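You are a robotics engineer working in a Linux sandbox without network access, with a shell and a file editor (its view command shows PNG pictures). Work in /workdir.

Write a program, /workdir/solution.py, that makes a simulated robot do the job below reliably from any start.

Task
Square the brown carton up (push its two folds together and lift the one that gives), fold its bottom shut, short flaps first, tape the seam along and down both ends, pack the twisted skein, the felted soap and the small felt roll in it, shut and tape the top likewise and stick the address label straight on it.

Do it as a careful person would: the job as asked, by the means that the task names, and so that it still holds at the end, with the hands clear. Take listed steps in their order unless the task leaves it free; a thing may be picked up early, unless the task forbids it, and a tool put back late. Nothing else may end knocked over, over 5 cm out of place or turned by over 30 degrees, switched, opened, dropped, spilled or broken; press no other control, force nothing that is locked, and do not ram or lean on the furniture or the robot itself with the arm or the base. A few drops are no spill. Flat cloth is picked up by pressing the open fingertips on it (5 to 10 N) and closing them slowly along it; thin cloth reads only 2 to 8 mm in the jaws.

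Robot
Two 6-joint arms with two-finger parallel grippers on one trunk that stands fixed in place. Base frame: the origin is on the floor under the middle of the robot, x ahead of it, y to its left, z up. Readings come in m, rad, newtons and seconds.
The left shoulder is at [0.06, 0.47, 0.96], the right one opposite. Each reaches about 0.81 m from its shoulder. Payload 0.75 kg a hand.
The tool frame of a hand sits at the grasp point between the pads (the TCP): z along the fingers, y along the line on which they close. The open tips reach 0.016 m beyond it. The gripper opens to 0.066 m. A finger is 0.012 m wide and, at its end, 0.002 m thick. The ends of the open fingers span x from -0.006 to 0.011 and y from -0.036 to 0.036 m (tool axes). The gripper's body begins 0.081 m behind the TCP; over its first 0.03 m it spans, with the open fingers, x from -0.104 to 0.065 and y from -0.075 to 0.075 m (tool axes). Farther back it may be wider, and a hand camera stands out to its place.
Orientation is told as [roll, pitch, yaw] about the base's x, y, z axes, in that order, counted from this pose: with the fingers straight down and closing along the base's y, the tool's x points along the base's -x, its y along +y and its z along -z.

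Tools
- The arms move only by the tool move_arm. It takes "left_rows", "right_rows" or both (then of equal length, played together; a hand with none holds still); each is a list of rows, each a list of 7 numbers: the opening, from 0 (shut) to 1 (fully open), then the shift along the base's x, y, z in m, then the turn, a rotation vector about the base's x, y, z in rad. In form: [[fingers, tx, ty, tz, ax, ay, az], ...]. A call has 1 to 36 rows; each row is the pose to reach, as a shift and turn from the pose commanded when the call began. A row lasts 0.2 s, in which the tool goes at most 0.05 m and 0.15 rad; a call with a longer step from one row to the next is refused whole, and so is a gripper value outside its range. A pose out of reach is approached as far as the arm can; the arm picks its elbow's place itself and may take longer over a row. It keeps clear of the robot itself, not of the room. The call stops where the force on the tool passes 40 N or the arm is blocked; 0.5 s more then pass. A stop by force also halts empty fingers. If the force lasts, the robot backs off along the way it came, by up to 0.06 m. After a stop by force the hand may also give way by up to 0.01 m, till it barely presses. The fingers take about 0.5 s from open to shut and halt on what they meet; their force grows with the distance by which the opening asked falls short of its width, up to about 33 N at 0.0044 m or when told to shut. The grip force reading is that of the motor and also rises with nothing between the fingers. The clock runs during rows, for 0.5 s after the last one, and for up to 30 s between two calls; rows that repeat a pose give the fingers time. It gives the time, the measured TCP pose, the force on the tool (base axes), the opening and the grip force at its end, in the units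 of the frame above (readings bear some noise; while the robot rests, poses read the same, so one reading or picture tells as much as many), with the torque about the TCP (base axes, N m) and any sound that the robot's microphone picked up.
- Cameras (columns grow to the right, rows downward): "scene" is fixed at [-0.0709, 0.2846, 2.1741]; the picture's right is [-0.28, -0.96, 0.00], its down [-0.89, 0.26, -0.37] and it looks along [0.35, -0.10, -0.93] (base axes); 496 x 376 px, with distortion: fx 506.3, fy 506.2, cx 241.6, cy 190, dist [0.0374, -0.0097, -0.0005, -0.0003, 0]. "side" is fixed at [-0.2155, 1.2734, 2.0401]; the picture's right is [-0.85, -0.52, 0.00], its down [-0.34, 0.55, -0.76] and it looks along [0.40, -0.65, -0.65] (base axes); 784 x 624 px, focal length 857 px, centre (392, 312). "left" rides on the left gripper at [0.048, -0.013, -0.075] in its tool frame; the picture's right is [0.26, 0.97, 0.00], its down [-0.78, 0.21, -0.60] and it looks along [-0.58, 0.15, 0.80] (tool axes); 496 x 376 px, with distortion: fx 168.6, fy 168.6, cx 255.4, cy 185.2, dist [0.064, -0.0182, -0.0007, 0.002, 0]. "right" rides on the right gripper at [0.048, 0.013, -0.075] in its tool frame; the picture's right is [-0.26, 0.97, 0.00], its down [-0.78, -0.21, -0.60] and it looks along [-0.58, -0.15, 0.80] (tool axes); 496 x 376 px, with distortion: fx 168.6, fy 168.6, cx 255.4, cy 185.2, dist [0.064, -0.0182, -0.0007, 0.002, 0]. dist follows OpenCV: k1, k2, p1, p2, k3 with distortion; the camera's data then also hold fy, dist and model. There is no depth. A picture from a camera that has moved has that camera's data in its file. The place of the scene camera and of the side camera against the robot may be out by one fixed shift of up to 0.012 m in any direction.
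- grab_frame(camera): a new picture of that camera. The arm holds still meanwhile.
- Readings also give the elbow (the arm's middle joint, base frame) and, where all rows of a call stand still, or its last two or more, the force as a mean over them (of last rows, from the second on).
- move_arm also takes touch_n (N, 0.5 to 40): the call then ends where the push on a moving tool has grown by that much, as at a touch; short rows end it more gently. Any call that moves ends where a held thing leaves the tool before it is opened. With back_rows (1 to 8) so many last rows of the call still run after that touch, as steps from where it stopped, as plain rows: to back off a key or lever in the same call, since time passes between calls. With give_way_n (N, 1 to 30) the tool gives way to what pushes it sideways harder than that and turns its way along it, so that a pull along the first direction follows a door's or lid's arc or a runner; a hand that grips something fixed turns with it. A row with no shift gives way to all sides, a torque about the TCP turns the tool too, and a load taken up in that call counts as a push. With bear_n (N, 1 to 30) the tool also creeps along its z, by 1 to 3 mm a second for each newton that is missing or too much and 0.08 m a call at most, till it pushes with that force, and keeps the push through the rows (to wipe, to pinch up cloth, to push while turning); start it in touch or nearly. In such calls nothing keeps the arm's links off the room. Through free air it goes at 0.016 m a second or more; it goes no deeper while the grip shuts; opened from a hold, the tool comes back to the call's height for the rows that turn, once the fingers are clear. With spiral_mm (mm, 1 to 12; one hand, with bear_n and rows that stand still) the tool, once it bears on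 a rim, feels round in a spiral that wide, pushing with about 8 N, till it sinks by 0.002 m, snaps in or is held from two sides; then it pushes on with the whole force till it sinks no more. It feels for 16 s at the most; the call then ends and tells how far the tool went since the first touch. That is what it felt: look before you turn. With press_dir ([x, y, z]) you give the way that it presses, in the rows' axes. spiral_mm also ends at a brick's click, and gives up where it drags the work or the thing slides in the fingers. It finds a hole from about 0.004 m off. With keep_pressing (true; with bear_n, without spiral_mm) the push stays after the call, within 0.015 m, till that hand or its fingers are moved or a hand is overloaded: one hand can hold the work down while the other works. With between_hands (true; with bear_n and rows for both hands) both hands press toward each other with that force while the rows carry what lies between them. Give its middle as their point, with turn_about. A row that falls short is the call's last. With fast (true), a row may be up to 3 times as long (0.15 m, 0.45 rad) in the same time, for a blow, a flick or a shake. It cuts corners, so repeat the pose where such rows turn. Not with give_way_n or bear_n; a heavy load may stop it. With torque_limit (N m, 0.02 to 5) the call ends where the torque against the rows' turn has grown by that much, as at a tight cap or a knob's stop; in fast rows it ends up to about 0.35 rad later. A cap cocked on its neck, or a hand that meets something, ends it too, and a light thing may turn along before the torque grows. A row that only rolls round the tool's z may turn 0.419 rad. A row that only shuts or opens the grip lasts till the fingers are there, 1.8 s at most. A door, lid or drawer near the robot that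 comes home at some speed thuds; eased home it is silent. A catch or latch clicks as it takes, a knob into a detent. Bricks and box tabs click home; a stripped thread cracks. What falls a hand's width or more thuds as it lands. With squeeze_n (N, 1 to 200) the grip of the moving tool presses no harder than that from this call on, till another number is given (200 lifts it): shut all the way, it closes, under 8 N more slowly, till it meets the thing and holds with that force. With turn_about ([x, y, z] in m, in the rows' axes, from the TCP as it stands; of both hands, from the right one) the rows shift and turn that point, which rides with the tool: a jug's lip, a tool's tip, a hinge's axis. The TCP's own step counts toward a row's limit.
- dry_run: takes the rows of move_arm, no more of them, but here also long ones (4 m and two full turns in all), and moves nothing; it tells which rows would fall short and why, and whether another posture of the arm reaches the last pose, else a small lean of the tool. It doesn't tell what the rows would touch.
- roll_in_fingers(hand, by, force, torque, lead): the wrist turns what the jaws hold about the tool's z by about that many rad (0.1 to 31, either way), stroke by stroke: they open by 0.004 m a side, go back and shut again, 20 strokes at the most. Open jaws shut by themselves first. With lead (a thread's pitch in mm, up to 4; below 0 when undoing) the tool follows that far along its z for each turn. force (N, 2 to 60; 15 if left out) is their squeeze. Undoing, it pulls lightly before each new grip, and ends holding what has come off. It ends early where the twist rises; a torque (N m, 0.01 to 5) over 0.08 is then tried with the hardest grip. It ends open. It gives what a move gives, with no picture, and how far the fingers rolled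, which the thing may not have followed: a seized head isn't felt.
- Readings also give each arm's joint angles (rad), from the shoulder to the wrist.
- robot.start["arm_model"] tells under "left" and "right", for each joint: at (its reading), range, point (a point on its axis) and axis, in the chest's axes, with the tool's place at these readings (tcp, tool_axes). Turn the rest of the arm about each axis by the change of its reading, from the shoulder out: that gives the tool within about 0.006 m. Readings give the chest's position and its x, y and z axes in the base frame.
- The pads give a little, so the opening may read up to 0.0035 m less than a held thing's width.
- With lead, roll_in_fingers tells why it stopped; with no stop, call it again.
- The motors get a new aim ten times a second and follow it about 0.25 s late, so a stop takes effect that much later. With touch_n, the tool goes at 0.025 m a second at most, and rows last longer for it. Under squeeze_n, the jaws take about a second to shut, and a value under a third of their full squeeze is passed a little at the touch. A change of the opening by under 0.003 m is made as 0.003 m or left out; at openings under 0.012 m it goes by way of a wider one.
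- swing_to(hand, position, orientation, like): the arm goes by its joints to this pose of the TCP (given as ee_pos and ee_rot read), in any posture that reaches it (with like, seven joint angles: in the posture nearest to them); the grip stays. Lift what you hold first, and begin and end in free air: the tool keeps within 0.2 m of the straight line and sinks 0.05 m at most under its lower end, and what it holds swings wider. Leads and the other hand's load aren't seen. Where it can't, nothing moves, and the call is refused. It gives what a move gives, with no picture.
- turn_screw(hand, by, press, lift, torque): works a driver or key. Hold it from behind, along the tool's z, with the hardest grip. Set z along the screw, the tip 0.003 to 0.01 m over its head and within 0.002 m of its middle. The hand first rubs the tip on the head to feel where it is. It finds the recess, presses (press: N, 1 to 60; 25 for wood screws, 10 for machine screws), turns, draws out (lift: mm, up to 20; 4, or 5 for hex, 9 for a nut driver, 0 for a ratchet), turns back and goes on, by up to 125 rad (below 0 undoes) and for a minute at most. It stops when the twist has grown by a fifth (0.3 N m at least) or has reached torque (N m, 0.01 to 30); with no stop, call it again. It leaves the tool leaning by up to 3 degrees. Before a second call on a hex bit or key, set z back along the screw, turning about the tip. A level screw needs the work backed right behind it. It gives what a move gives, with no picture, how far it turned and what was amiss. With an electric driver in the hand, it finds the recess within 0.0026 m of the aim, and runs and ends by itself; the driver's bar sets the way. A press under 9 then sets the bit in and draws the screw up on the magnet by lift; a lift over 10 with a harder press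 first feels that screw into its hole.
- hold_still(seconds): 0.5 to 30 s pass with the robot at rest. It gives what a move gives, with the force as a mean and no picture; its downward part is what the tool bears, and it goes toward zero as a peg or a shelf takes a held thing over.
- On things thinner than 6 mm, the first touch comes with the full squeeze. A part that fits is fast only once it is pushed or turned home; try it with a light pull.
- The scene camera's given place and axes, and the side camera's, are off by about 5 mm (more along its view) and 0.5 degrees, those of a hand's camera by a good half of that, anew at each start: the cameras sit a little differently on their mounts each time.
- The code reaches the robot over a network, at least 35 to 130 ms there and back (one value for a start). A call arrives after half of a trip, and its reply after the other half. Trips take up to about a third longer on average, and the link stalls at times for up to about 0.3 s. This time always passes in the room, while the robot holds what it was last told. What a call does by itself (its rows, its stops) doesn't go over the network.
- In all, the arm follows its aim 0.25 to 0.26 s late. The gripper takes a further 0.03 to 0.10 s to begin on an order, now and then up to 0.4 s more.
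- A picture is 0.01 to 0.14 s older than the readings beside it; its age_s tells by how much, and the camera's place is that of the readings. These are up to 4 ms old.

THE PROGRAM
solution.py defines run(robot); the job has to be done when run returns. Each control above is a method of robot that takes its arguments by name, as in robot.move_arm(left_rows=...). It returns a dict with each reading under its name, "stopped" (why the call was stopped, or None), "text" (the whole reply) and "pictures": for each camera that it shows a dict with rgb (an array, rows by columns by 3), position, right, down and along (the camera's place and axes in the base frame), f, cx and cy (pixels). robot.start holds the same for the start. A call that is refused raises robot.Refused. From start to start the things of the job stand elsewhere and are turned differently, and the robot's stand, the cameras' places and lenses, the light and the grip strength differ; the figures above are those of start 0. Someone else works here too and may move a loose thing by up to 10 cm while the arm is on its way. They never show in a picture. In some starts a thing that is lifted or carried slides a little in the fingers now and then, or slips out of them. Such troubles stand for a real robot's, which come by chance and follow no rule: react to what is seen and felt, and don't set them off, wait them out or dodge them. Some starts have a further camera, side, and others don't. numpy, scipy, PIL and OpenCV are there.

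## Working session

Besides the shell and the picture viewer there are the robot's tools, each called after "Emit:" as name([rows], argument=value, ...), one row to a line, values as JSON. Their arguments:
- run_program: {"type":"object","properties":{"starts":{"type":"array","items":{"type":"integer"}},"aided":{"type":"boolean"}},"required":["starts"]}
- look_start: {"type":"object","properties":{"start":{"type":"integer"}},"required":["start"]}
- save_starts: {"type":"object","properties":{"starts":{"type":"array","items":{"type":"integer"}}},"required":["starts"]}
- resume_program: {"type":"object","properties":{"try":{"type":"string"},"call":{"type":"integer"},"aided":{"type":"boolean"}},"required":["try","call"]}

Start 0 reads:
time_s: 0.0
left_ee_pos: [0.4337, 0.3368, 1.0366]
left_ee_rot: [0.004, 0.014, -0.002]
left_force: [0.2, -0.7, 0.3]
left_wrist_torque: [0.02, 0.01, -0.04]
left_width: 0.0659
left_gripper_force: 0.1
left_joint angles: [0.342, 0.138, 0.0, 1.477, 0.002, 1.545, 0.34]
left_elbow: [0.154, 0.4359, 1.2492]
right_ee_pos: [0.2877, -0.0244, 1.0755]
right_ee_rot: [-0.018, 0.009, 0.004]
right_force: [-1.0, -0.1, 0.3]
right_wrist_torque: [-0.01, 0.01, -0.01]
right_width: 0.0659
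right_gripper_force: 0.0
right_joint angles: [1.098, 0.625, 0.0, 0.583, 0.0, 1.953, 1.094]
right_elbow: [0.1621, -0.271, 1.169]
chest position: [0.0, -0.0, 0.96]
chest axes: [[1.0, 0.0, 0.0], [0.0, 1.0, 0.0], [0.0, 0.0, 1.0]]
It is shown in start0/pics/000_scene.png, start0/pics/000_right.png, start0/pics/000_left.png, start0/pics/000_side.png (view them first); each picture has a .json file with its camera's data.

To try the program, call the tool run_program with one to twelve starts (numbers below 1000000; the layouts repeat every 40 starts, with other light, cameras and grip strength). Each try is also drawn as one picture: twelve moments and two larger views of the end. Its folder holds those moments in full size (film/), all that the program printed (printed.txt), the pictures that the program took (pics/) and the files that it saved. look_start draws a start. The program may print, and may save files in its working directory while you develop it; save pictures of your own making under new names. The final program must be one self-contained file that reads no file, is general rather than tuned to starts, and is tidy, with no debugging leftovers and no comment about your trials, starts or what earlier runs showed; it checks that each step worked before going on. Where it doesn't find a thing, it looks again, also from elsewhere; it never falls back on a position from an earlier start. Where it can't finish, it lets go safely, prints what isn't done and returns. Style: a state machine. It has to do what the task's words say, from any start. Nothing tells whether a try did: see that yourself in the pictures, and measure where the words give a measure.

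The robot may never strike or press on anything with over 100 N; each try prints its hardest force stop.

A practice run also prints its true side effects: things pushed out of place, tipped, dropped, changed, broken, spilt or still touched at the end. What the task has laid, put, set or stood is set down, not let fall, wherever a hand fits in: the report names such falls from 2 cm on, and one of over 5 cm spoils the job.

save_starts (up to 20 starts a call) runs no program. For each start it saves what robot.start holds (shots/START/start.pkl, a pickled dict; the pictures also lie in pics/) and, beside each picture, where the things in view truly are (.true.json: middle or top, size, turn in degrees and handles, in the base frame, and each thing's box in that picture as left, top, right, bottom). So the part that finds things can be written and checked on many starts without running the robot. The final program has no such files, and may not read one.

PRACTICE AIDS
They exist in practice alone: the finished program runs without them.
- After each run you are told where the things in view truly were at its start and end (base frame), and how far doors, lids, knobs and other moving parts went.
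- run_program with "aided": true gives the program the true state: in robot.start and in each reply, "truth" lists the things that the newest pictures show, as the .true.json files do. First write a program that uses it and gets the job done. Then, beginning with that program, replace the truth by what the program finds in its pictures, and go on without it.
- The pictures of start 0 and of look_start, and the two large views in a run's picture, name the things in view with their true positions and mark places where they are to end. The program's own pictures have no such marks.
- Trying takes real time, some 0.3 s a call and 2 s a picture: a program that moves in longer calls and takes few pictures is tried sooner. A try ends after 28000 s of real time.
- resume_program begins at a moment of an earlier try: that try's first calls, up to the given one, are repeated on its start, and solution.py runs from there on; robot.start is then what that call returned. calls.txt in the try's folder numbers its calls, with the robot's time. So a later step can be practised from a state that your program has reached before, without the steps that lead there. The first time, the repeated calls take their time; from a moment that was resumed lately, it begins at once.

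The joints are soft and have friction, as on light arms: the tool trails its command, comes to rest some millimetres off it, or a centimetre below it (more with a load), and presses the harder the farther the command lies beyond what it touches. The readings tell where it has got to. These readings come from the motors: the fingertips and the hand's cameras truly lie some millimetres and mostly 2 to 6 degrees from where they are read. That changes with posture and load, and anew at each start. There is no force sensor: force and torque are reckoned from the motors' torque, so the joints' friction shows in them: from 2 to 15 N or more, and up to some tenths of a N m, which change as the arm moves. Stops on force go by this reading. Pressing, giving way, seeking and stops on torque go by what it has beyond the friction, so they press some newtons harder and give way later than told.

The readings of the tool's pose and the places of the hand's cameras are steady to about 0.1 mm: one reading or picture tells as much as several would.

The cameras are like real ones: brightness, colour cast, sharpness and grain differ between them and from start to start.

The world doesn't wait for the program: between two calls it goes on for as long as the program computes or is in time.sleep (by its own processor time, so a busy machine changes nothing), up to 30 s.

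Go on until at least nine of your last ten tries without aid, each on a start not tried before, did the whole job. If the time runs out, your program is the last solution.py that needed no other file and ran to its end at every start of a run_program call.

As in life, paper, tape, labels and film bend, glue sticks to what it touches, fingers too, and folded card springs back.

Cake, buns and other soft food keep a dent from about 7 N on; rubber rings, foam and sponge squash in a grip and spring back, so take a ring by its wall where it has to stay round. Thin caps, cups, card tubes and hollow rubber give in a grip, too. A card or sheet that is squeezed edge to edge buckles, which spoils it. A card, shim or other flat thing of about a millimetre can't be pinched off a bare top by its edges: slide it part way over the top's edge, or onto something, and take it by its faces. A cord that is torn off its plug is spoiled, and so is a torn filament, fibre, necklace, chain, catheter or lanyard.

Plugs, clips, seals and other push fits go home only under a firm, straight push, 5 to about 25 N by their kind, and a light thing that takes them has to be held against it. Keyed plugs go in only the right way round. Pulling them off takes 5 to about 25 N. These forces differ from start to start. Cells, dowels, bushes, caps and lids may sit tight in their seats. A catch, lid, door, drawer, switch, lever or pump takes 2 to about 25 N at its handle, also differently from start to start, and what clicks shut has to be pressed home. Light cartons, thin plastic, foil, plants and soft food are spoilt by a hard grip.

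```bash
cd /workdir; ls -laR . | head -60; cat start0/pics/*.json; nproc; free -g; python3 -V
```

```text
.:
total 16
drwxr-xr-x  4 agent agent 4096 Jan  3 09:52 .
drwxr-xr-x 22 root  root  4096 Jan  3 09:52 ..
drwxr-xr-x  2 agent agent 4096 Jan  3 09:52 pics
drwxr-xr-x  3 agent agent 4096 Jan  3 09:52 start0

./pics:
total 8
drwxr-xr-x 2 agent agent 4096 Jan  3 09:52 .
drwxr-xr-x 4 agent agent 4096 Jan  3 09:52 ..

./start0:
total 12
drwxr-xr-x 3 agent agent 4096 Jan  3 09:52 .
drwxr-xr-x 4 agent agent 4096 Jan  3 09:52 ..
drwxr-xr-x 2 agent agent 4096 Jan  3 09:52 pics

./start0/pics:
total 1600
drwxr-xr-x 2 agent agent   4096 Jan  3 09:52 .
drwxr-xr-x 3 agent agent   4096 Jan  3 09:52 ..
-rw-r--r-- 1 agent agent    269 Jan  1  1970 000_left.json
-rw-r--r-- 1 agent agent 298408 Jan  1  1970 000_left.png
-rw-r--r-- 1 agent agent    278 Jan  1  1970 000_right.json
-rw-r--r-- 1 agent agent 243604 Jan  1  1970 000_right.png
-rw-r--r-- 1 agent agent    280 Jan  1  1970 000_scene.json
-rw-r--r-- 1 agent agent 278905 Jan  1  1970 000_scene.png
-rw-r--r-- 1 agent agent    200 Jan  1  1970 000_side.json
-rw-r--r-- 1 agent agent 785872 Jan  1  1970 000_side.png
{"position": [0.386, 0.323, 1.1126], "right": [-0.2557, 0.9667, 0.0065], "down": [0.784, 0.2034, 0.5863], "along": [0.5655, 0.155, -0.81], "f": 168.6, "cx": 255.4, "cy": 185.2, "fy": 168.6, "dist": [0.064, -0.0182, -0.0007, 0.002, 0], "model": "radial", "age_s": 0.051}{"position": [0.2393, -0.0092, 1.1498], "right": [0.2515, 0.9676, -0.0184], "down": [0.7814, -0.1919, 0.5939], "along": [0.5711, -0.1638, -0.8044], "f": 168.6, "cx": 255.4, "cy": 185.2, "fy": 168.6, "dist": [0.064, -0.0182, -0.0007, 0.002, 0], "model": "radial", "age_s": 0.048}{"position": [-0.0709, 0.2846, 2.1741], "right": [-0.2836, -0.9589, 0.0], "down":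 [-0.8915, 0.2637, -0.3683], "along": [0.3532, -0.1044, -0.9297], "f": 506.3, "cx": 241.6, "cy": 190.0, "fy": 506.2, "dist": [0.0374, -0.0097, -0.0005, -0.0003, 0], "model": "radial", "age_s": 0.121}{"position": [-0.2155, 1.2734, 2.0401], "right": [-0.8546, -0.5193, 0.0], "down": [-0.3368, 0.5543, -0.7611], "along": [0.3953, -0.6505, -0.6486], "f": 857.2, "cx": 392.0, "cy": 312.0, "age_s": 0.068}2
               total        used        free      shared  buff/cache   available
Mem:               3           0           3           0           0           3
Swap:              0           0           0
Python 3.13.15
```

View /workdir/start0/pics/000_scene.png

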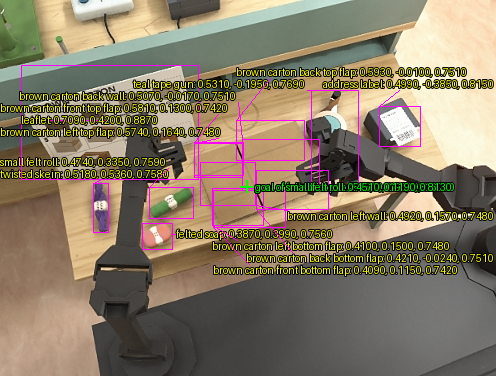

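View /workdir/start0/pics/000_side.png

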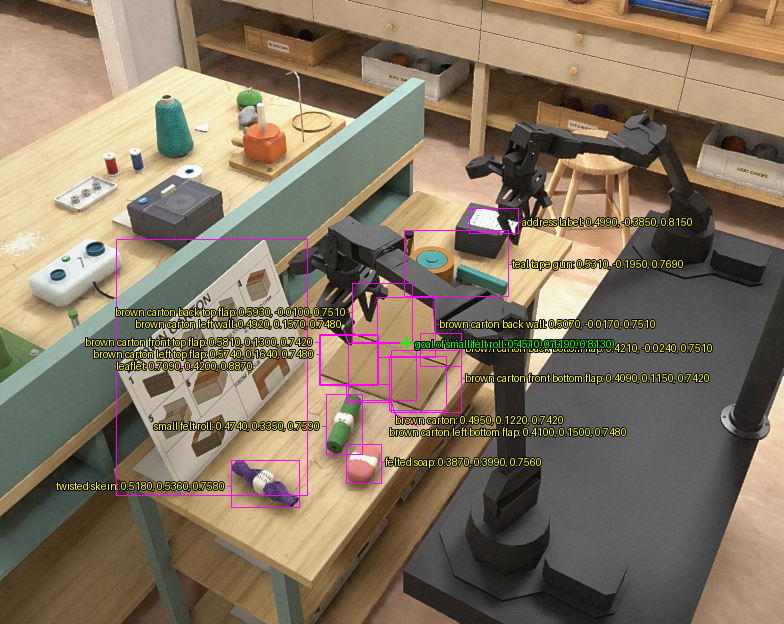

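View /workdir/start0/pics/000_left.png

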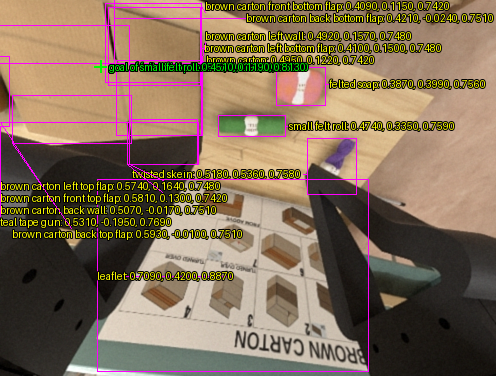

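View /workdir/start0/pics/000_right.png

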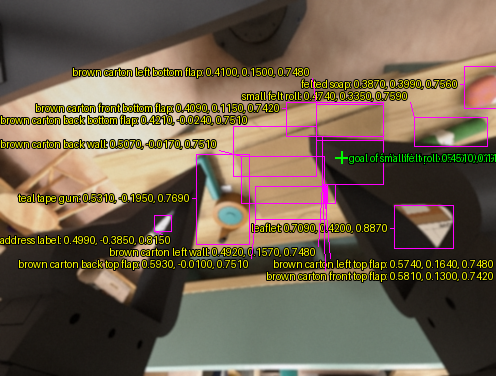

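Emit:
save_starts(starts=[0,1,2,3,4,5,6,7,8,9,10,11,12,13,14,15,16,17,18,19])

```text
shots/0: start.pkl, pics/000_scene.true.json, pics/000_right.true.json, pics/000_left.true.json, pics/000_side.true.json
shots/1: start.pkl, pics/000_scene.true.json, pics/000_right.true.json, pics/000_left.true.json, pics/000_side.true.json
shots/2: start.pkl, pics/000_scene.true.json, pics/000_right.true.json, pics/000_left.true.json, pics/000_side.true.json
shots/3: start.pkl, pics/000_scene.true.json, pics/000_right.true.json, pics/000_left.true.json, pics/000_side.true.json
shots/4: start.pkl, pics/000_scene.true.json, pics/000_right.true.json, pics/000_left.true.json, pics/000_side.true.json
shots/5: start.pkl, pics/000_scene.true.json, pics/000_right.true.json, pics/000_left.true.json, pics/000_side.true.json
shots/6: start.pkl, pics/000_scene.true.json, pics/000_right.true.json, pics/000_left.true.json, pics/000_side.true.json
shots/7: start.pkl, pics/000_scene.true.json, pics/000_right.true.json, pics/000_left.true.json, pics/000_side.true.json
shots/8: start.pkl, pics/000_scene.true.json, pics/000_right.true.json, pics/000_left.true.json, pics/000_side.true.json
shots/9: start.pkl, pics/000_scene.true.json, pics/000_right.true.json, pics/000_left.true.json, pics/000_side.true.json
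shots/10: start.pkl, pics/000_scene.true.json, pics/000_right.true.json, pics/000_left.true.json, pics/000_side.true.json
shots/11: start.pkl, pics/000_scene.true.json, pics/000_right.true.json, pics/000_left.true.json, pics/000_side.true.json
shots/12: start.pkl, pics/000_scene.true.json, pics/000_right.true.json, pics/000_left.true.json, pics/000_side.true.json
shots/13: start.pkl, pics/000_scene.true.json, pics/000_right.true.json, pics/000_left.true.json, pics/000_side.true.json
shots/14: start.pkl, pics/000_scene.true.json, pics/000_right.true.json, pics/000_left.true.json, pics/000_side.true.json
shots/15: start.pkl, pics/000_scene.true.json, pics/000_right.true.json, pics/000_left.true.json, pics/000_side.true.json
shots/16: start.pkl, pics/000_scene.true.json, pics/000_right.true.json, pics/000_left.true.json, pics/000_side.true.json
shots/17: start.pkl, pics/000_scene.true.json, pics/000_right.true.json, pics/000_left.true.json, pics/000_side.true.json
shots/18: start.pkl, pics/000_scene.true.json, pics/000_right.true.json, pics/000_left.true.json, pics/000_side.true.json
shots/19: start.pkl, pics/000_scene.true.json, pics/000_right.true.json, pics/000_left.true.json, pics/000_side.true.json
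```

Emit:
save_starts(starts=[20,21,22,23,24,25,26,27,28,29,30,31,32,33,34,35,36,37,38,39])

```text
shots/20: start.pkl, pics/000_scene.true.json, pics/000_right.true.json, pics/000_left.true.json, pics/000_side.true.json
shots/21: start.pkl, pics/000_scene.true.json, pics/000_right.true.json, pics/000_left.true.json, pics/000_side.true.json
shots/22: start.pkl, pics/000_scene.true.json, pics/000_right.true.json, pics/000_left.true.json, pics/000_side.true.json
shots/23: start.pkl, pics/000_scene.true.json, pics/000_right.true.json, pics/000_left.true.json, pics/000_side.true.json
shots/24: start.pkl, pics/000_scene.true.json, pics/000_right.true.json, pics/000_left.true.json, pics/000_side.true.json
shots/25: start.pkl, pics/000_scene.true.json, pics/000_right.true.json, pics/000_left.true.json, pics/000_side.true.json
shots/26: start.pkl, pics/000_scene.true.json, pics/000_right.true.json, pics/000_left.true.json, pics/000_side.true.json
shots/27: start.pkl, pics/000_scene.true.json, pics/000_right.true.json, pics/000_left.true.json, pics/000_side.true.json
shots/28: start.pkl, pics/000_scene.true.json, pics/000_right.true.json, pics/000_left.true.json, pics/000_side.true.json
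shots/29: start.pkl, pics/000_scene.true.json, pics/000_right.true.json, pics/000_left.true.json, pics/000_side.true.json
shots/30: start.pkl, pics/000_scene.true.json, pics/000_right.true.json, pics/000_left.true.json, pics/000_side.true.json
shots/31: start.pkl, pics/000_scene.true.json, pics/000_right.true.json, pics/000_left.true.json, pics/000_side.true.json
shots/32: start.pkl, pics/000_scene.true.json, pics/000_right.true.json, pics/000_left.true.json, pics/000_side.true.json
shots/33: start.pkl, pics/000_scene.true.json, pics/000_right.true.json, pics/000_left.true.json, pics/000_side.true.json
shots/34: start.pkl, pics/000_scene.true.json, pics/000_right.true.json, pics/000_left.true.json, pics/000_side.true.json
shots/35: start.pkl, pics/000_scene.true.json, pics/000_right.true.json, pics/000_left.true.json, pics/000_side.true.json
shots/36: start.pkl, pics/000_scene.true.json, pics/000_right.true.json, pics/000_left.true.json, pics/000_side.true.json
shots/37: start.pkl, pics/000_scene.true.json, pics/000_right.true.json, pics/000_left.true.json, pics/000_side.true.json
shots/38: start.pkl, pics/000_scene.true.json, pics/000_right.true.json, pics/000_left.true.json, pics/000_side.true.json
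shots/39: start.pkl, pics/000_scene.true.json, pics/000_right.true.json, pics/000_left.true.json, pics/000_side.true.json
```

```bash
cd /workdir; ls shots/0 shots/0/pics; cat shots/0/pics/000_scene.true.json; echo; python3 -c "
import pickle
s=pickle.load(open('shots/0/start.pkl','rb'))
for k,v in s.items():
    if k=='pictures':
        for c,p in v.items(): print(c,{a:(b if a!='rgb' else b.shape) for a,b in p.items()})
    else: print(k,repr(v))
"; pip list 2>/dev/null
```

```text
shots/0:
pics
start.pkl

shots/0/pics:
000_left.json
000_left.png
000_left.true.json
000_right.json
000_right.png
000_right.true.json
000_scene.json
000_scene.png
000_scene.true.json
000_side.json
000_side.png
000_side.true.json
{"time_s": 0.0, "things": [{"name": "brown carton", "centre": [0.495, 0.122, 0.742], "size": [0.21, 0.101, 0.004], "yaw": -85.0, "tilt": 0, "foot_top_z": [0.74, 0.743]}, {"name": "twisted skein", "centre": [0.518, 0.536, 0.758], "size": [0.15, 0.038, 0.037], "yaw": 175.0, "tilt": 0, "foot_top_z": [0.74, 0.777], "box": [93, 183, 108, 232]}, {"name": "brown carton inside", "top": [0.451, 0.119, 0.813], "size": [0.198, 0.128], "yaw": -85.0}, {"name": "felted soap", "centre": [0.387, 0.399, 0.756], "size": [0.082, 0.054, 0.032], "yaw": 102.0, "tilt": 0, "foot_top_z": [0.74, 0.772], "box": [142, 223, 172, 249]}, {"name": "small felt roll", "centre": [0.474, 0.335, 0.759], "size": [0.13, 0.037, 0.038], "yaw": -74.0, "tilt": 0, "foot_top_z": [0.74, 0.778], "box": [149, 187, 193, 218]}, {"name": "address label", "centre": [0.499, -0.385, 0.815], "size": [0.076, 0.114, 0.0], "yaw": -81.0, "tilt": 0, "foot_top_z": [0.814, 0.816], "box": [379, 106, 420, 146]}, {"name": "leaflet", "centre": [0.709, 0.42, 0.887], "size": [0.42, 0.121, 0.295], "yaw": -88.0, "tilt": 0, "foot_top_z":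 [0.74, 1.035], "box": [21, 65, 198, 179]}, {"name": "brown carton left bottom flap", "centre": [0.41, 0.15, 0.748], "handles": [[0.385, 0.126, 0.749]], "moves": "turns", "axis": [0.08, -1.0, 0.03], "pivot": [0.446, 0.153, 0.748], "now": 0.0, "shut_open": [90.0, 0.0], "box": [212, 188, 263, 225]}, {"name": "brown carton left wall", "centre": [0.492, 0.157, 0.748], "moves": "turns", "axis": [-1.0, -0.08, 0.0], "pivot": [0.498, 0.088, 0.749], "now": 2.0, "shut_open": [90.0, 0.0], "box": [200, 162, 255, 205]}, {"name": "brown carton back bottom flap", "centre": [0.421, -0.024, 0.751], "handles": [[0.397, -0.061, 0.751]], "moves": "turns", "axis": [0.08, -1.0, 0.0], "pivot": [0.457, -0.021, 0.751], "now": 0.0, "shut_open": [90.0, 0.0], "box": [256, 170, 328, 209]}, {"name": "brown carton left top flap", "centre": [0.574, 0.164, 0.748], "handles": [[0.601, 0.167, 0.748]], "moves": "turns", "axis": [-0.08, 1.0, -0.03], "pivot": [0.539, 0.161, 0.748], "now": 0.0, "shut_open": [90.0, 0.0], "box": [194, 143, 242, 177]}, {"name": "brown carton front bottom flap", "centre": [0.409, 0.115, 0.742], "handles": [[0.379, 0.147, 0.742]], "moves": "turns", "axis": [-0.08, 1.0, 0.0], "pivot": [0.445, 0.118, 0.742], "now": 0.0, "shut_open": [90.0, 0.0], "box": [213, 190, 285, 227]}, {"name": "brown carton front top flap", "centre": [0.581, 0.13, 0.742], "handles": [[0.608, 0.132, 0.742]], "moves": "turns", "axis": [0.08, -1.0, 0.0], "pivot": [0.546, 0.127, 0.742], "now": 0.0, "shut_open": [90.0, 0.0], "box": [194, 142, 243, 175]}, {"name": "brown carton back wall", "centre": [0.507, -0.017, 0.751], "moves": "turns", "axis": [-1.0, -0.08, 0.0], "pivot": [0.516, -0.122, 0.749], "now": 178.0, "shut_open": [90.0, 0.0], "box": [242, 139, 319, 190]}, {"name": "teal tape gun", "centre": [0.531, -0.195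, 0.769], "size": [0.307, 0.125, 0.058], "yaw": -3.0, "tilt": 0, "foot_top_z": [0.74, 0.798], "handles": [[0.437, -0.208, 0.769]], "box": [311, 90, 358, 185]}, {"name": "brown carton back top flap", "centre": [0.593, -0.01, 0.751], "handles": [[0.62, -0.007, 0.751]], "moves": "turns", "axis": [-0.08, 1.0, 0.0], "pivot": [0.557, -0.013, 0.751], "now": 0.0, "shut_open": [90.0, 0.0], "box": [236, 120, 304, 160]}]}
stopped None
text 'time_s: 0.0\nleft_ee_pos: [0.4337, 0.3368, 1.0366]\nleft_ee_rot: [0.004, 0.014, -0.002]\nleft_force: [0.2, -0.7, 0.3]\nleft_wrist_torque: [0.02, 0.01, -0.04]\nleft_width: 0.0659\nleft_gripper_force: 0.1\nleft_joint angles: [0.342, 0.138, 0.0, 1.477, 0.002, 1.545, 0.34]\nleft_elbow: [0.154, 0.4359, 1.2492]\nright_ee_pos: [0.2877, -0.0244, 1.0755]\nright_ee_rot: [-0.018, 0.009, 0.004]\nright_force: [-1.0, -0.1, 0.3]\nright_wrist_torque: [-0.01, 0.01, -0.01]\nright_width: 0.0659\nright_gripper_force: 0.0\nright_joint angles: [1.098, 0.625, 0.0, 0.583, 0.0, 1.953, 1.094]\nright_elbow: [0.1621, -0.271, 1.169]\nchest position: [0.0, -0.0, 0.96]\nchest axes: [[1.0, 0.0, 0.0], [0.0, 1.0, 0.0], [0.0, 0.0, 1.0]]'
time_s 0.0
left_ee_pos [0.4337, 0.3368, 1.0366]
left_ee_rot [0.004, 0.014, -0.002]
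left_force [0.2, -0.7, 0.3]
left_wrist_torque [0.02, 0.01, -0.04]
left_width 0.0659
left_gripper_force 0.1
left_joint angles [0.342, 0.138, 0.0, 1.477, 0.002, 1.545, 0.34]
left_elbow [0.154, 0.4359, 1.2492]
right_ee_pos [0.2877, -0.0244, 1.0755]
right_ee_rot [-0.018, 0.009, 0.004]
right_force [-1.0, -0.1, 0.3]
right_wrist_torque [-0.01, 0.01, -0.01]
right_width 0.0659
right_gripper_force 0.0
right_joint angles [1.098, 0.625, 0.0, 0.583, 0.0, 1.953, 1.094]
right_elbow [0.1621, -0.271, 1.169]
chest position [0.0, -0.0, 0.96]
chest axes [[1.0, 0.0, 0.0], [0.0, 1.0, 0.0], [0.0, 0.0, 1.0]]
scene {'position': array([-0.0709,  0.2846,  2.1741]), 'right': array([-0.2836, -0.9589,  0.    ]), 'down': array([-0.8915,  0.2637, -0.3683]), 'along': array([ 0.3532, -0.1044, -0.9297]), 'f': 506.3, 'cx': 241.6, 'cy': 190.0, 'fy': 506.2, 'dist': array([ 0.0374, -0.0097, -0.0005, -0.0003,  0.    ]), 'model': 'radial', 'age_s': 0.121, 'rgb': (376, 496, 3)}
right {'position': array([ 0.2393, -0.0092,  1.1498]), 'right': array([ 0.2515,  0.9676, -0.0184]), 'down': array([ 0.7814, -0.1919,  0.5939]), 'along': array([ 0.5711, -0.1638, -0.8044]), 'f': 168.6, 'cx': 255.4, 'cy': 185.2, 'fy': 168.6, 'dist': array([ 0.064 , -0.0182, -0.0007,  0.002 ,  0.    ]), 'model': 'radial', 'age_s': 0.048, 'rgb': (376, 496, 3)}
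left {'position': array([0.386 , 0.323 , 1.1126]), 'right': array([-0.2557,  0.9667,  0.0065]), 'down': array([0.784 , 0.2034, 0.5863]), 'along': array([ 0.5655,  0.155 , -0.81  ]), 'f': 168.6, 'cx': 255.4, 'cy': 185.2, 'fy': 168.6, 'dist': array([ 0.064 , -0.0182, -0.0007,  0.002 ,  0.    ]), 'model': 'radial', 'age_s': 0.051, 'rgb': (376, 496, 3)}
side {'position': array([-0.2155,  1.2734,  2.0401]), 'right': array([-0.8546, -0.5193,  0.    ]), 'down': array([-0.3368,  0.5543, -0.7611]), 'along': array([ 0.3953, -0.6505, -0.6486]), 'f': 857.2, 'cx': 392.0, 'cy': 312.0, 'age_s': 0.068, 'rgb': (624, 784, 3)}
arm_model {'left': {'at': [0.34191, 0.13736, 0.0, 1.47602, 0.00209, 1.54392, 0.33982], 'range': [[-3.05433, 3.05433], [-1.81514, 1.22173], [0.0, 0.0], [0.03491, 3.10669], [-3.05433, 3.05433], [-1.8326, 2.19911], [-3.05433, 3.05433]], 'point': [[0.06, 0.47, -0.048], [0.06, 0.47, 0.0], [0.06, 0.47, 0.0], [0.1543, 0.4365, 0.289], [0.3425, 0.3695, 0.2805], [0.4366, 0.336, 0.2763], [0.435, 0.3363, 0.1716]], 'axis': [[0.0, 0.0, -1.0], [0.3353, 0.9421, 0.0], [0.0, 0.0, 0.0], [0.3353, 0.9421, 0.0], [-0.9413, 0.3349, 0.0424], [0.3352, 0.9422, -0.0022], [0.0154, -0.0032, 0.9999]], 'slides': [False, False, False, False, False, False, False], 'tcp': [0.4336, 0.3366, 0.0766], 'tool_axes': [[-0.9999, 0.0012, 0.0146], [0.0013, 1.0, 0.0032], [-0.0146, 0.0032, -0.9999]]}, 'right': {'at': [1.09816, 0.6243, 0.0, 0.58364, 0.00052, 1.95267, 1.09397], 'range': [[-3.05433, 3.05433], [-1.81514, 1.22173], [0.0, 0.0], [0.03491, 3.10669], [-3.05433, 3.05433], [-1.8326, 2.19911], [-3.05433, 3.05433]], 'point': [[0.06, -0.47, -0.0481], [0.06, -0.47, 0.0], [0.06, -0.47, 0.0], [0.1618, -0.2709, 0.2086], [0.2469, -0.1044, 0.2796], [0.2895, -0.0211, 0.3151], [0.2885, -0.0229, 0.2104]], 'axis': [[0.0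, 0.0, 1.0], [-0.8904, 0.4552, 0.0], [0.0, 0.0, 0.0], [-0.8904, 0.4552, 0.0], [0.4256, 0.8324, 0.355], [-0.8905, 0.4551, 0.0005], [-0.0091, -0.0167, -0.9998]], 'slides': [False, False, False, False, False, False, False], 'tcp': [0.2878, -0.0245, 0.1154], 'tool_axes': [[-1.0, -0.0035, 0.0083], [-0.0037, 0.9999, -0.0167], [-0.0083, -0.0167, -0.9998]]}}
```

```bash
cd /workdir; python3 -c "
import json,glob
for s in range(40):
    th={}
    for c in ['scene','side','left','right']:
        try:
            for t in json.load(open(f'shots/{s}/pics/000_{c}.true.json'))['things']: th[t['name']]=t
        except Exception as e: pass
    print(s, [ (n,t.get('centre',t.get('top')),t.get('size'),t.get('yaw')) for n,t in th.items() if 'moves' not in t and n!='leaflet'])
" | sed 's/brown carton/C/g'; python3 -c "
import importlib
for m in ['numpy','scipy','cv2','PIL','matplotlib','mujoco','torch','sklearn','numba','skimage']:
    try: print(m, importlib.import_module(m).__version__)
    except Exception as e: print(m,'no')
"; which gcc g++ cc
```

```text
0 [('C', [0.495, 0.122, 0.742], [0.21, 0.101, 0.004], -85.0), ('twisted skein', [0.518, 0.536, 0.758], [0.15, 0.038, 0.037], 175.0), ('C inside', [0.451, 0.119, 0.813], [0.198, 0.128], -85.0), ('felted soap', [0.387, 0.399, 0.756], [0.082, 0.054, 0.032], 102.0), ('small felt roll', [0.474, 0.335, 0.759], [0.13, 0.037, 0.038], -74.0), ('address label', [0.499, -0.385, 0.815], [0.076, 0.114, 0.0], -81.0), ('teal tape gun', [0.531, -0.195, 0.769], [0.307, 0.125, 0.058], -3.0)]
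1 [('C', [0.465, 0.11, 0.742], [0.21, 0.101, 0.004], -90.0), ('twisted skein', [0.337, 0.382, 0.758], [0.15, 0.038, 0.037], -107.0), ('C inside', [0.42, 0.11, 0.813], [0.198, 0.128], -90.0), ('felted soap', [0.532, 0.296, 0.756], [0.082, 0.054, 0.032], -39.0), ('small felt roll', [0.535, 0.441, 0.759], [0.13, 0.037, 0.038], 103.0), ('address label', [0.495, -0.41, 0.815], [0.076, 0.114, 0.0], -90.0), ('teal tape gun', [0.489, -0.243, 0.769], [0.307, 0.125, 0.058], 6.0)]
2 [('C', [0.379, 0.138, 0.742], [0.21, 0.101, 0.004], -82.0), ('twisted skein', [0.294, 0.369, 0.758], [0.15, 0.038, 0.037], -112.0), ('C inside', [0.335, 0.132, 0.813], [0.198, 0.128], -82.0), ('felted soap', [0.41, 0.369, 0.756], [0.082, 0.054, 0.032], 144.0), ('small felt roll', [0.496, 0.365, 0.759], [0.13, 0.037, 0.038], -94.0), ('address label', [0.541, -0.487, 0.815], [0.076, 0.114, 0.0], -92.0), ('teal tape gun', [0.481, -0.309, 0.769], [0.307, 0.125, 0.058], -6.0)]
3 [('C', [0.375, 0.128, 0.742], [0.21, 0.101, 0.004], -95.0), ('twisted skein', [0.245, 0.292, 0.758], [0.15, 0.038, 0.037], 50.0), ('C inside', [0.33, 0.131, 0.813], [0.198, 0.128], -95.0), ('felted soap', [0.353, 0.356, 0.756], [0.082, 0.054, 0.032], 91.0), ('small felt roll', [0.455, 0.315, 0.759], [0.13, 0.037, 0.038], 129.0), ('address label', [0.299, -0.443, 0.815], [0.076, 0.114, 0.0], -115.0), ('teal tape gun', [0.451, -0.232, 0.769], [0.307, 0.125, 0.058], 23.0)]
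4 [('C', [0.415, 0.21, 0.742], [0.21, 0.101, 0.004], -90.0), ('twisted skein', [0.376, 0.577, 0.758], [0.15, 0.038, 0.037], -174.0), ('C inside', [0.37, 0.21, 0.813], [0.198, 0.128], -90.0), ('felted soap', [0.362, 0.468, 0.756], [0.082, 0.054, 0.032], -18.0), ('small felt roll', [0.534, 0.409, 0.759], [0.13, 0.037, 0.038], 97.0), ('address label', [0.445, -0.31, 0.815], [0.076, 0.114, 0.0], -90.0)]
5 [('C', [0.422, 0.247, 0.742], [0.21, 0.101, 0.004], -72.0), ('twisted skein', [0.352, 0.605, 0.758], [0.15, 0.038, 0.037], 81.0), ('C inside', [0.379, 0.233, 0.813], [0.198, 0.128], -72.0), ('felted soap', [0.432, 0.432, 0.756], [0.082, 0.054, 0.032], -76.0), ('small felt roll', [0.483, 0.611, 0.759], [0.13, 0.037, 0.038], 141.0), ('address label', [0.499, -0.306, 0.815], [0.076, 0.114, 0.0], -103.0), ('teal tape gun', [0.539, -0.127, 0.769], [0.307, 0.125, 0.058], 11.0)]
6 [('C', [0.515, 0.11, 0.742], [0.21, 0.101, 0.004], -90.0), ('twisted skein', [0.471, 0.307, 0.758], [0.15, 0.038, 0.037], 158.0), ('C inside', [0.47, 0.11, 0.813], [0.198, 0.128], -90.0), ('felted soap', [0.503, 0.471, 0.756], [0.082, 0.054, 0.032], 102.0), ('small felt roll', [0.379, 0.472, 0.759], [0.13, 0.037, 0.038], -114.0), ('address label', [0.545, -0.41, 0.815], [0.076, 0.114, 0.0], -90.0)]
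7 [('C', [0.365, 0.09, 0.742], [0.21, 0.101, 0.004], -71.0), ('twisted skein', [0.337, 0.307, 0.758], [0.15, 0.038, 0.037], -175.0), ('C inside', [0.323, 0.076, 0.813], [0.198, 0.128], -71.0), ('felted soap', [0.495, 0.262, 0.756], [0.082, 0.054, 0.032], 169.0), ('small felt roll', [0.389, 0.438, 0.759], [0.13, 0.037, 0.038], -119.0), ('address label', [0.535, -0.46, 0.815], [0.076, 0.114, 0.0], -86.0), ('teal tape gun', [0.422, -0.276, 0.769], [0.307, 0.125, 0.058], -4.0)]
8 [('C', [0.46, 0.125, 0.742], [0.21, 0.101, 0.004], -87.0), ('twisted skein', [0.377, 0.327, 0.758], [0.15, 0.038, 0.037], 96.0), ('C inside', [0.415, 0.122, 0.813], [0.198, 0.128], -87.0), ('felted soap', [0.474, 0.333, 0.756], [0.082, 0.054, 0.032], -94.0), ('small felt roll', [0.496, 0.465, 0.759], [0.13, 0.037, 0.038], -143.0), ('address label', [0.563, -0.435, 0.815], [0.076, 0.114, 0.0], -72.0), ('teal tape gun', [0.514, -0.268, 0.769], [0.307, 0.125, 0.058], 3.0)]
9 [('C', [0.388, 0.106, 0.742], [0.21, 0.101, 0.004], -79.0), ('twisted skein', [0.353, 0.394, 0.758], [0.15, 0.038, 0.037], 94.0), ('C inside', [0.344, 0.097, 0.813], [0.198, 0.128], -79.0), ('felted soap', [0.503, 0.271, 0.756], [0.082, 0.054, 0.032], -2.0), ('small felt roll', [0.474, 0.393, 0.759], [0.13, 0.037, 0.038], 156.0), ('address label', [0.451, -0.46, 0.815], [0.076, 0.114, 0.0], -56.0), ('teal tape gun', [0.472, -0.237, 0.769], [0.307, 0.125, 0.058], -3.0)]
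10 [('C', [0.418, 0.103, 0.742], [0.21, 0.101, 0.004], -82.0), ('twisted skein', [0.467, 0.254, 0.758], [0.15, 0.038, 0.037], -2.0), ('C inside', [0.374, 0.097, 0.813], [0.198, 0.128], -82.0), ('felted soap', [0.368, 0.346, 0.756], [0.082, 0.054, 0.032], -4.0), ('small felt roll', [0.452, 0.452, 0.759], [0.13, 0.037, 0.038], 158.0), ('address label', [0.562, -0.438, 0.815], [0.076, 0.114, 0.0], -71.0), ('teal tape gun', [0.515, -0.215, 0.769], [0.307, 0.125, 0.058], 11.0)]
11 [('C', [0.41, 0.197, 0.742], [0.21, 0.101, 0.004], -84.0), ('twisted skein', [0.412, 0.452, 0.758], [0.15, 0.038, 0.037], -79.0), ('C inside', [0.366, 0.193, 0.813], [0.198, 0.128], -84.0), ('felted soap', [0.506, 0.401, 0.756], [0.082, 0.054, 0.032], -73.0), ('small felt roll', [0.594, 0.43, 0.759], [0.13, 0.037, 0.038], 91.0), ('address label', [0.622, -0.394, 0.815], [0.076, 0.114, 0.0], -72.0), ('teal tape gun', [0.55, -0.167, 0.769], [0.307, 0.125, 0.058], 16.0)]
12 [('C', [0.436, 0.102, 0.742], [0.21, 0.101, 0.004], -91.0), ('twisted skein', [0.355, 0.396, 0.758], [0.15, 0.038, 0.037], -84.0), ('C inside', [0.391, 0.102, 0.813], [0.198, 0.128], -91.0), ('felted soap', [0.487, 0.394, 0.756], [0.082, 0.054, 0.032], 17.0), ('small felt roll', [0.465, 0.291, 0.759], [0.13, 0.037, 0.038], -164.0), ('address label', [0.556, -0.432, 0.815], [0.076, 0.114, 0.0], -110.0), ('teal tape gun', [0.508, -0.246, 0.769], [0.307, 0.125, 0.058], -5.0)]
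13 [('C', [0.443, 0.173, 0.742], [0.21, 0.101, 0.004], -70.0), ('twisted skein', [0.484, 0.596, 0.758], [0.15, 0.038, 0.037], 59.0), ('C inside', [0.401, 0.158, 0.813], [0.198, 0.128], -70.0), ('felted soap', [0.47, 0.378, 0.756], [0.082, 0.054, 0.032], 27.0), ('small felt roll', [0.594, 0.383, 0.759], [0.13, 0.037, 0.038], -94.0), ('address label', [0.596, -0.326, 0.815], [0.076, 0.114, 0.0], -115.0), ('teal tape gun', [0.591, -0.128, 0.769], [0.307, 0.125, 0.058], 9.0)]
14 [('C', [0.465, 0.21, 0.742], [0.21, 0.101, 0.004], -90.0), ('twisted skein', [0.327, 0.544, 0.758], [0.15, 0.038, 0.037], 99.0), ('C inside', [0.42, 0.21, 0.813], [0.198, 0.128], -90.0), ('felted soap', [0.476, 0.488, 0.756], [0.082, 0.054, 0.032], 35.0), ('small felt roll', [0.584, 0.46, 0.759], [0.13, 0.037, 0.038], 84.0), ('address label', [0.495, -0.31, 0.815], [0.076, 0.114, 0.0], -90.0), ('teal tape gun', [0.489, -0.144, 0.769], [0.307, 0.125, 0.058], 6.0)]
15 [('C', [0.417, -0.014, 0.742], [0.21, 0.101, 0.004], -77.0), ('twisted skein', [0.369, 0.144, 0.758], [0.15, 0.038, 0.037], -177.0), ('C inside', [0.373, -0.024, 0.813], [0.198, 0.128], -77.0), ('felted soap', [0.397, 0.325, 0.756], [0.082, 0.054, 0.032], 8.0), ('small felt roll', [0.281, 0.254, 0.759], [0.13, 0.037, 0.038], -122.0), ('address label', [0.38, -0.538, 0.815], [0.076, 0.114, 0.0], -120.0), ('teal tape gun', [0.504, -0.354, 0.769], [0.307, 0.125, 0.058], -6.0)]
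16 [('C', [0.415, 0.01, 0.742], [0.21, 0.101, 0.004], -90.0), ('twisted skein', [0.344, 0.363, 0.758], [0.15, 0.038, 0.037], 5.0), ('C inside', [0.37, 0.01, 0.813], [0.198, 0.128], -90.0), ('felted soap', [0.417, 0.185, 0.756], [0.082, 0.054, 0.032], -167.0), ('small felt roll', [0.482, 0.31, 0.759], [0.13, 0.037, 0.038], 83.0), ('address label', [0.445, -0.51, 0.815], [0.076, 0.114, 0.0], -90.0), ('bobbin winder plug', [0.752, 0.26, 0.995], [0.036, 0.04, 0.043], 90.0)]
17 [('C', [0.385, 0.048, 0.742], [0.21, 0.101, 0.004], -78.0), ('twisted skein', [0.339, 0.263, 0.758], [0.15, 0.038, 0.037], -110.0), ('C inside', [0.341, 0.039, 0.813], [0.198, 0.128], -78.0), ('felted soap', [0.451, 0.317, 0.756], [0.082, 0.054, 0.032], 96.0), ('small felt roll', [0.52, 0.324, 0.759], [0.13, 0.037, 0.038], -91.0), ('address label', [0.587, -0.532, 0.815], [0.076, 0.114, 0.0], -105.0), ('teal tape gun', [0.494, -0.35, 0.769], [0.307, 0.125, 0.058], 14.0)]
18 [('C', [0.415, 0.21, 0.742], [0.21, 0.101, 0.004], -90.0), ('twisted skein', [0.439, 0.539, 0.758], [0.15, 0.038, 0.037], -73.0), ('C inside', [0.37, 0.21, 0.813], [0.198, 0.128], -90.0), ('felted soap', [0.31, 0.352, 0.756], [0.082, 0.054, 0.032], 169.0), ('small felt roll', [0.531, 0.409, 0.759], [0.13, 0.037, 0.038], -85.0), ('address label', [0.445, -0.31, 0.815], [0.076, 0.114, 0.0], -90.0), ('teal tape gun', [0.439, -0.144, 0.769], [0.307, 0.125, 0.058], 6.0)]
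19 [('C', [0.456, 0.031, 0.742], [0.21, 0.101, 0.004], -105.0), ('twisted skein', [0.348, 0.301, 0.758], [0.15, 0.038, 0.037], -75.0), ('C inside', [0.413, 0.042, 0.813], [0.198, 0.128], -105.0), ('felted soap', [0.514, 0.214, 0.756], [0.082, 0.054, 0.032], -52.0), ('small felt roll', [0.523, 0.4, 0.759], [0.13, 0.037, 0.038], 176.0), ('address label', [0.539, -0.529, 0.815], [0.076, 0.114, 0.0], -100.0), ('teal tape gun', [0.49, -0.312, 0.769], [0.307, 0.125, 0.058], 4.0)]
20 [('C', [0.403, 0.141, 0.742], [0.21, 0.101, 0.004], -80.0), ('twisted skein', [0.425, 0.315, 0.758], [0.15, 0.038, 0.037], 170.0), ('C inside', [0.359, 0.134, 0.813], [0.198, 0.128], -80.0), ('felted soap', [0.439, 0.415, 0.756], [0.082, 0.054, 0.032], 77.0), ('small felt roll', [0.551, 0.405, 0.759], [0.13, 0.037, 0.038], -90.0), ('address label', [0.406, -0.417, 0.815], [0.076, 0.114, 0.0], -109.0), ('teal tape gun', [0.504, -0.255, 0.769], [0.307, 0.125, 0.058], -3.0)]
21 [('C', [0.483, 0.067, 0.742], [0.21, 0.101, 0.004], -98.0), ('twisted skein', [0.428, 0.463, 0.758], [0.15, 0.038, 0.037], -109.0), ('C inside', [0.438, 0.073, 0.813], [0.198, 0.128], -98.0), ('felted soap', [0.462, 0.316, 0.756], [0.082, 0.054, 0.032], -43.0), ('small felt roll', [0.585, 0.368, 0.759], [0.13, 0.037, 0.038], 101.0), ('address label', [0.571, -0.427, 0.815], [0.076, 0.114, 0.0], -76.0), ('teal tape gun', [0.603, -0.22, 0.769], [0.307, 0.125, 0.058], 20.0)]
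22 [('C', [0.387, 0.214, 0.742], [0.21, 0.101, 0.004], -90.0), ('twisted skein', [0.315, 0.48, 0.758], [0.15, 0.038, 0.037], -86.0), ('C inside', [0.342, 0.214, 0.813], [0.198, 0.128], -90.0), ('felted soap', [0.4, 0.569, 0.756], [0.082, 0.054, 0.032], 125.0), ('small felt roll', [0.471, 0.401, 0.759], [0.13, 0.037, 0.038], -5.0), ('address label', [0.445, -0.31, 0.815], [0.076, 0.114, 0.0], -90.0), ('teal tape gun', [0.439, -0.144, 0.769], [0.307, 0.125, 0.058], 6.0)]
23 [('C', [0.439, 0.115, 0.742], [0.21, 0.101, 0.004], -77.0), ('twisted skein', [0.375, 0.399, 0.758], [0.15, 0.038, 0.037], 94.0), ('C inside', [0.396, 0.105, 0.813], [0.198, 0.128], -77.0), ('felted soap', [0.469, 0.366, 0.756], [0.082, 0.054, 0.032], -149.0), ('small felt roll', [0.586, 0.308, 0.759], [0.13, 0.037, 0.038], -95.0), ('address label', [0.649, -0.476, 0.815], [0.076, 0.114, 0.0], -80.0), ('teal tape gun', [0.554, -0.25, 0.769], [0.307, 0.125, 0.058], 31.0)]
24 [('twisted skein', [0.384, 0.502, 0.758], [0.15, 0.038, 0.037], -63.0), ('C inside', [0.34, 0.163, 0.813], [0.198, 0.128], -98.0), ('felted soap', [0.397, 0.342, 0.756], [0.082, 0.054, 0.032], -97.0), ('small felt roll', [0.476, 0.378, 0.759], [0.13, 0.037, 0.038], -87.0), ('address label', [0.374, -0.399, 0.815], [0.076, 0.114, 0.0], -100.0), ('teal tape gun', [0.42, -0.183, 0.769], [0.307, 0.125, 0.058], 1.0)]
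25 [('C', [0.493, 0.162, 0.742], [0.21, 0.101, 0.004], -87.0), ('twisted skein', [0.418, 0.396, 0.758], [0.15, 0.038, 0.037], 108.0), ('C inside', [0.448, 0.16, 0.813], [0.198, 0.128], -87.0), ('felted soap', [0.56, 0.343, 0.756], [0.082, 0.054, 0.032], -75.0), ('small felt roll', [0.558, 0.475, 0.759], [0.13, 0.037, 0.038], 123.0), ('address label', [0.494, -0.376, 0.815], [0.076, 0.114, 0.0], -97.0), ('teal tape gun', [0.568, -0.183, 0.769], [0.307, 0.125, 0.058], 17.0)]
26 [('C', [0.5, 0.197, 0.742], [0.21, 0.101, 0.004], -87.0), ('twisted skein', [0.528, 0.482, 0.758], [0.15, 0.038, 0.037], 81.0), ('C inside', [0.455, 0.195, 0.813], [0.198, 0.128], -87.0), ('felted soap', [0.633, 0.456, 0.756], [0.082, 0.054, 0.032], -113.0), ('small felt roll', [0.55, 0.367, 0.759], [0.13, 0.037, 0.038], 1.0), ('address label', [0.498, -0.323, 0.815], [0.076, 0.114, 0.0], -75.0)]
27 [('C', [0.43, 0.114, 0.742], [0.21, 0.101, 0.004], -87.0), ('twisted skein', [0.332, 0.393, 0.758], [0.15, 0.038, 0.037], -89.0), ('C inside', [0.386, 0.111, 0.813], [0.198, 0.128], -87.0), ('felted soap', [0.467, 0.287, 0.756], [0.082, 0.054, 0.032], 104.0), ('small felt roll', [0.447, 0.414, 0.759], [0.13, 0.037, 0.038], 168.0), ('address label', [0.547, -0.437, 0.815], [0.076, 0.114, 0.0], -70.0), ('teal tape gun', [0.502, -0.232, 0.769], [0.307, 0.125, 0.058], -6.0)]
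28 [('C', [0.426, 0.064, 0.742], [0.21, 0.101, 0.004], -96.0), ('twisted skein', [0.351, 0.282, 0.758], [0.15, 0.038, 0.037], -62.0), ('C inside', [0.382, 0.068, 0.813], [0.198, 0.128], -96.0), ('felted soap', [0.456, 0.373, 0.756], [0.082, 0.054, 0.032], 89.0), ('small felt roll', [0.561, 0.293, 0.759], [0.13, 0.037, 0.038], -107.0), ('address label', [0.505, -0.526, 0.815], [0.076, 0.114, 0.0], -79.0), ('bobbin winder plug', [0.802, 0.26, 0.995], [0.036, 0.04, 0.043], 90.0)]
29 [('C', [0.415, 0.16, 0.742], [0.21, 0.101, 0.004], -90.0), ('twisted skein', [0.29, 0.398, 0.758], [0.15, 0.038, 0.037], -61.0), ('C inside', [0.37, 0.16, 0.813], [0.198, 0.128], -90.0), ('felted soap', [0.423, 0.394, 0.756], [0.082, 0.054, 0.032], -96.0), ('small felt roll', [0.418, 0.529, 0.759], [0.13, 0.037, 0.038], 55.0), ('address label', [0.445, -0.36, 0.815], [0.076, 0.114, 0.0], -90.0), ('teal tape gun', [0.439, -0.194, 0.769], [0.307, 0.125, 0.058], 6.0)]
30 [('C', [0.416, 0.094, 0.742], [0.21, 0.101, 0.004], -80.0), ('twisted skein', [0.403, 0.4, 0.758], [0.15, 0.038, 0.037], 98.0), ('C inside', [0.372, 0.086, 0.813], [0.198, 0.128], -80.0), ('felted soap', [0.512, 0.278, 0.756], [0.082, 0.054, 0.032], -65.0), ('small felt roll', [0.521, 0.459, 0.759], [0.13, 0.037, 0.038], 50.0), ('address label', [0.472, -0.412, 0.815], [0.076, 0.114, 0.0], -104.0)]
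31 [('C', [0.501, 0.022, 0.742], [0.21, 0.101, 0.004], -105.0), ('twisted skein', [0.59, 0.404, 0.758], [0.15, 0.038, 0.037], 76.0), ('C inside', [0.458, 0.034, 0.813], [0.198, 0.128], -105.0), ('felted soap', [0.539, 0.253, 0.756], [0.082, 0.054, 0.032], 11.0), ('small felt roll', [0.401, 0.349, 0.759], [0.13, 0.037, 0.038], -88.0), ('address label', [0.63, -0.465, 0.815], [0.076, 0.114, 0.0], -110.0), ('teal tape gun', [0.589, -0.26, 0.769], [0.307, 0.125, 0.058], 4.0)]
32 [('C', [0.465, 0.11, 0.742], [0.21, 0.101, 0.004], -90.0), ('twisted skein', [0.351, 0.413, 0.758], [0.15, 0.038, 0.037], 79.0), ('C inside', [0.42, 0.11, 0.813], [0.198, 0.128], -90.0), ('felted soap', [0.461, 0.316, 0.756], [0.082, 0.054, 0.032], -11.0), ('small felt roll', [0.465, 0.459, 0.759], [0.13, 0.037, 0.038], -75.0), ('address label', [0.495, -0.41, 0.815], [0.076, 0.114, 0.0], -90.0)]
33 [('C', [0.393, -0.018, 0.742], [0.21, 0.101, 0.004], -67.0), ('twisted skein', [0.303, 0.208, 0.758], [0.15, 0.038, 0.037], -90.0), ('C inside', [0.352, -0.035, 0.813], [0.198, 0.128], -67.0), ('felted soap', [0.377, 0.339, 0.756], [0.082, 0.054, 0.032], -104.0), ('small felt roll', [0.436, 0.226, 0.759], [0.13, 0.037, 0.038], -167.0), ('address label', [0.371, -0.537, 0.815], [0.076, 0.114, 0.0], -56.0), ('teal tape gun', [0.446, -0.336, 0.769], [0.307, 0.125, 0.058], 7.0)]
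34 [('C', [0.46, 0.18, 0.742], [0.21, 0.101, 0.004], -92.0), ('twisted skein', [0.441, 0.476, 0.758], [0.15, 0.038, 0.037], -12.0), ('C inside', [0.416, 0.181, 0.813], [0.198, 0.128], -92.0), ('felted soap', [0.5, 0.35, 0.756], [0.082, 0.054, 0.032], -96.0), ('small felt roll', [0.578, 0.442, 0.759], [0.13, 0.037, 0.038], -83.0), ('address label', [0.545, -0.41, 0.815], [0.076, 0.114, 0.0], -90.0), ('teal tape gun', [0.539, -0.244, 0.769], [0.307, 0.125, 0.058], 6.0)]
35 [('C', [0.415, 0.16, 0.742], [0.21, 0.101, 0.004], -90.0), ('twisted skein', [0.315, 0.43, 0.758], [0.15, 0.038, 0.037], -86.0), ('C inside', [0.37, 0.16, 0.813], [0.198, 0.128], -90.0), ('felted soap', [0.4, 0.4, 0.756], [0.082, 0.054, 0.032], -96.0), ('small felt roll', [0.514, 0.35, 0.759], [0.13, 0.037, 0.038], 106.0), ('address label', [0.445, -0.36, 0.815], [0.076, 0.114, 0.0], -90.0), ('teal tape gun', [0.439, -0.194, 0.769], [0.307, 0.125, 0.058], 6.0)]
36 [('C', [0.419, 0.108, 0.742], [0.21, 0.101, 0.004], -90.0), ('twisted skein', [0.37, 0.472, 0.758], [0.15, 0.038, 0.037], -126.0), ('C inside', [0.374, 0.109, 0.813], [0.198, 0.128], -90.0), ('felted soap', [0.417, 0.279, 0.756], [0.082, 0.054, 0.032], 95.0), ('small felt roll', [0.512, 0.407, 0.759], [0.13, 0.037, 0.038], -46.0), ('address label', [0.485, -0.424, 0.815], [0.076, 0.114, 0.0], -94.0), ('teal tape gun', [0.463, -0.277, 0.769], [0.307, 0.125, 0.058], 0.0)]
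37 [('twisted skein', [0.38, 0.365, 0.758], [0.15, 0.038, 0.037], -71.0), ('C inside', [0.448, -0.002, 0.813], [0.198, 0.128], -97.0), ('felted soap', [0.579, 0.317, 0.756], [0.082, 0.054, 0.032], -58.0), ('small felt roll', [0.511, 0.186, 0.759], [0.13, 0.037, 0.038], -50.0), ('address label', [0.489, -0.518, 0.815], [0.076, 0.114, 0.0], -113.0)]
38 [('twisted skein', [0.37, 0.251, 0.758], [0.15, 0.038, 0.037], -96.0), ('C inside', [0.433, 0.034, 0.813], [0.198, 0.128], -120.0), ('felted soap', [0.523, 0.261, 0.756], [0.082, 0.054, 0.032], -68.0), ('small felt roll', [0.5, 0.39, 0.759], [0.13, 0.037, 0.038], 22.0), ('address label', [0.51, -0.548, 0.815], [0.076, 0.114, 0.0], -104.0), ('teal tape gun', [0.527, -0.347, 0.769], [0.307, 0.125, 0.058], -1.0)]
39 [('C', [0.406, 0.053, 0.742], [0.21, 0.101, 0.004], -56.0), ('twisted skein', [0.296, 0.317, 0.758], [0.15, 0.038, 0.037], -104.0), ('C inside', [0.368, 0.028, 0.813], [0.198, 0.128], -56.0), ('felted soap', [0.416, 0.236, 0.756], [0.082, 0.054, 0.032], -125.0), ('small felt roll', [0.421, 0.444, 0.759], [0.13, 0.037, 0.038], 57.0), ('address label', [0.359, -0.468, 0.815], [0.076, 0.114, 0.0], -77.0), ('teal tape gun', [0.51, -0.267, 0.769], [0.307, 0.125, 0.058], 10.0)]
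numpy 2.3.5
scipy 1.16.1
cv2 4.12.0
PIL 12.3.0
matplotlib no
mujoco 3.10.0
torch no
sklearn no
numba no
skimage nowhich: no gcc in (/usr/local/sbin:/usr/local/bin:/usr/sbin:/usr/bin:/sbin:/bin)
which: no g++ in (/usr/local/sbin:/usr/local/bin:/usr/sbin:/usr/bin:/sbin:/bin)
which: no cc in (/usr/local/sbin:/usr/local/bin:/usr/sbin:/usr/bin:/sbin:/bin)
```

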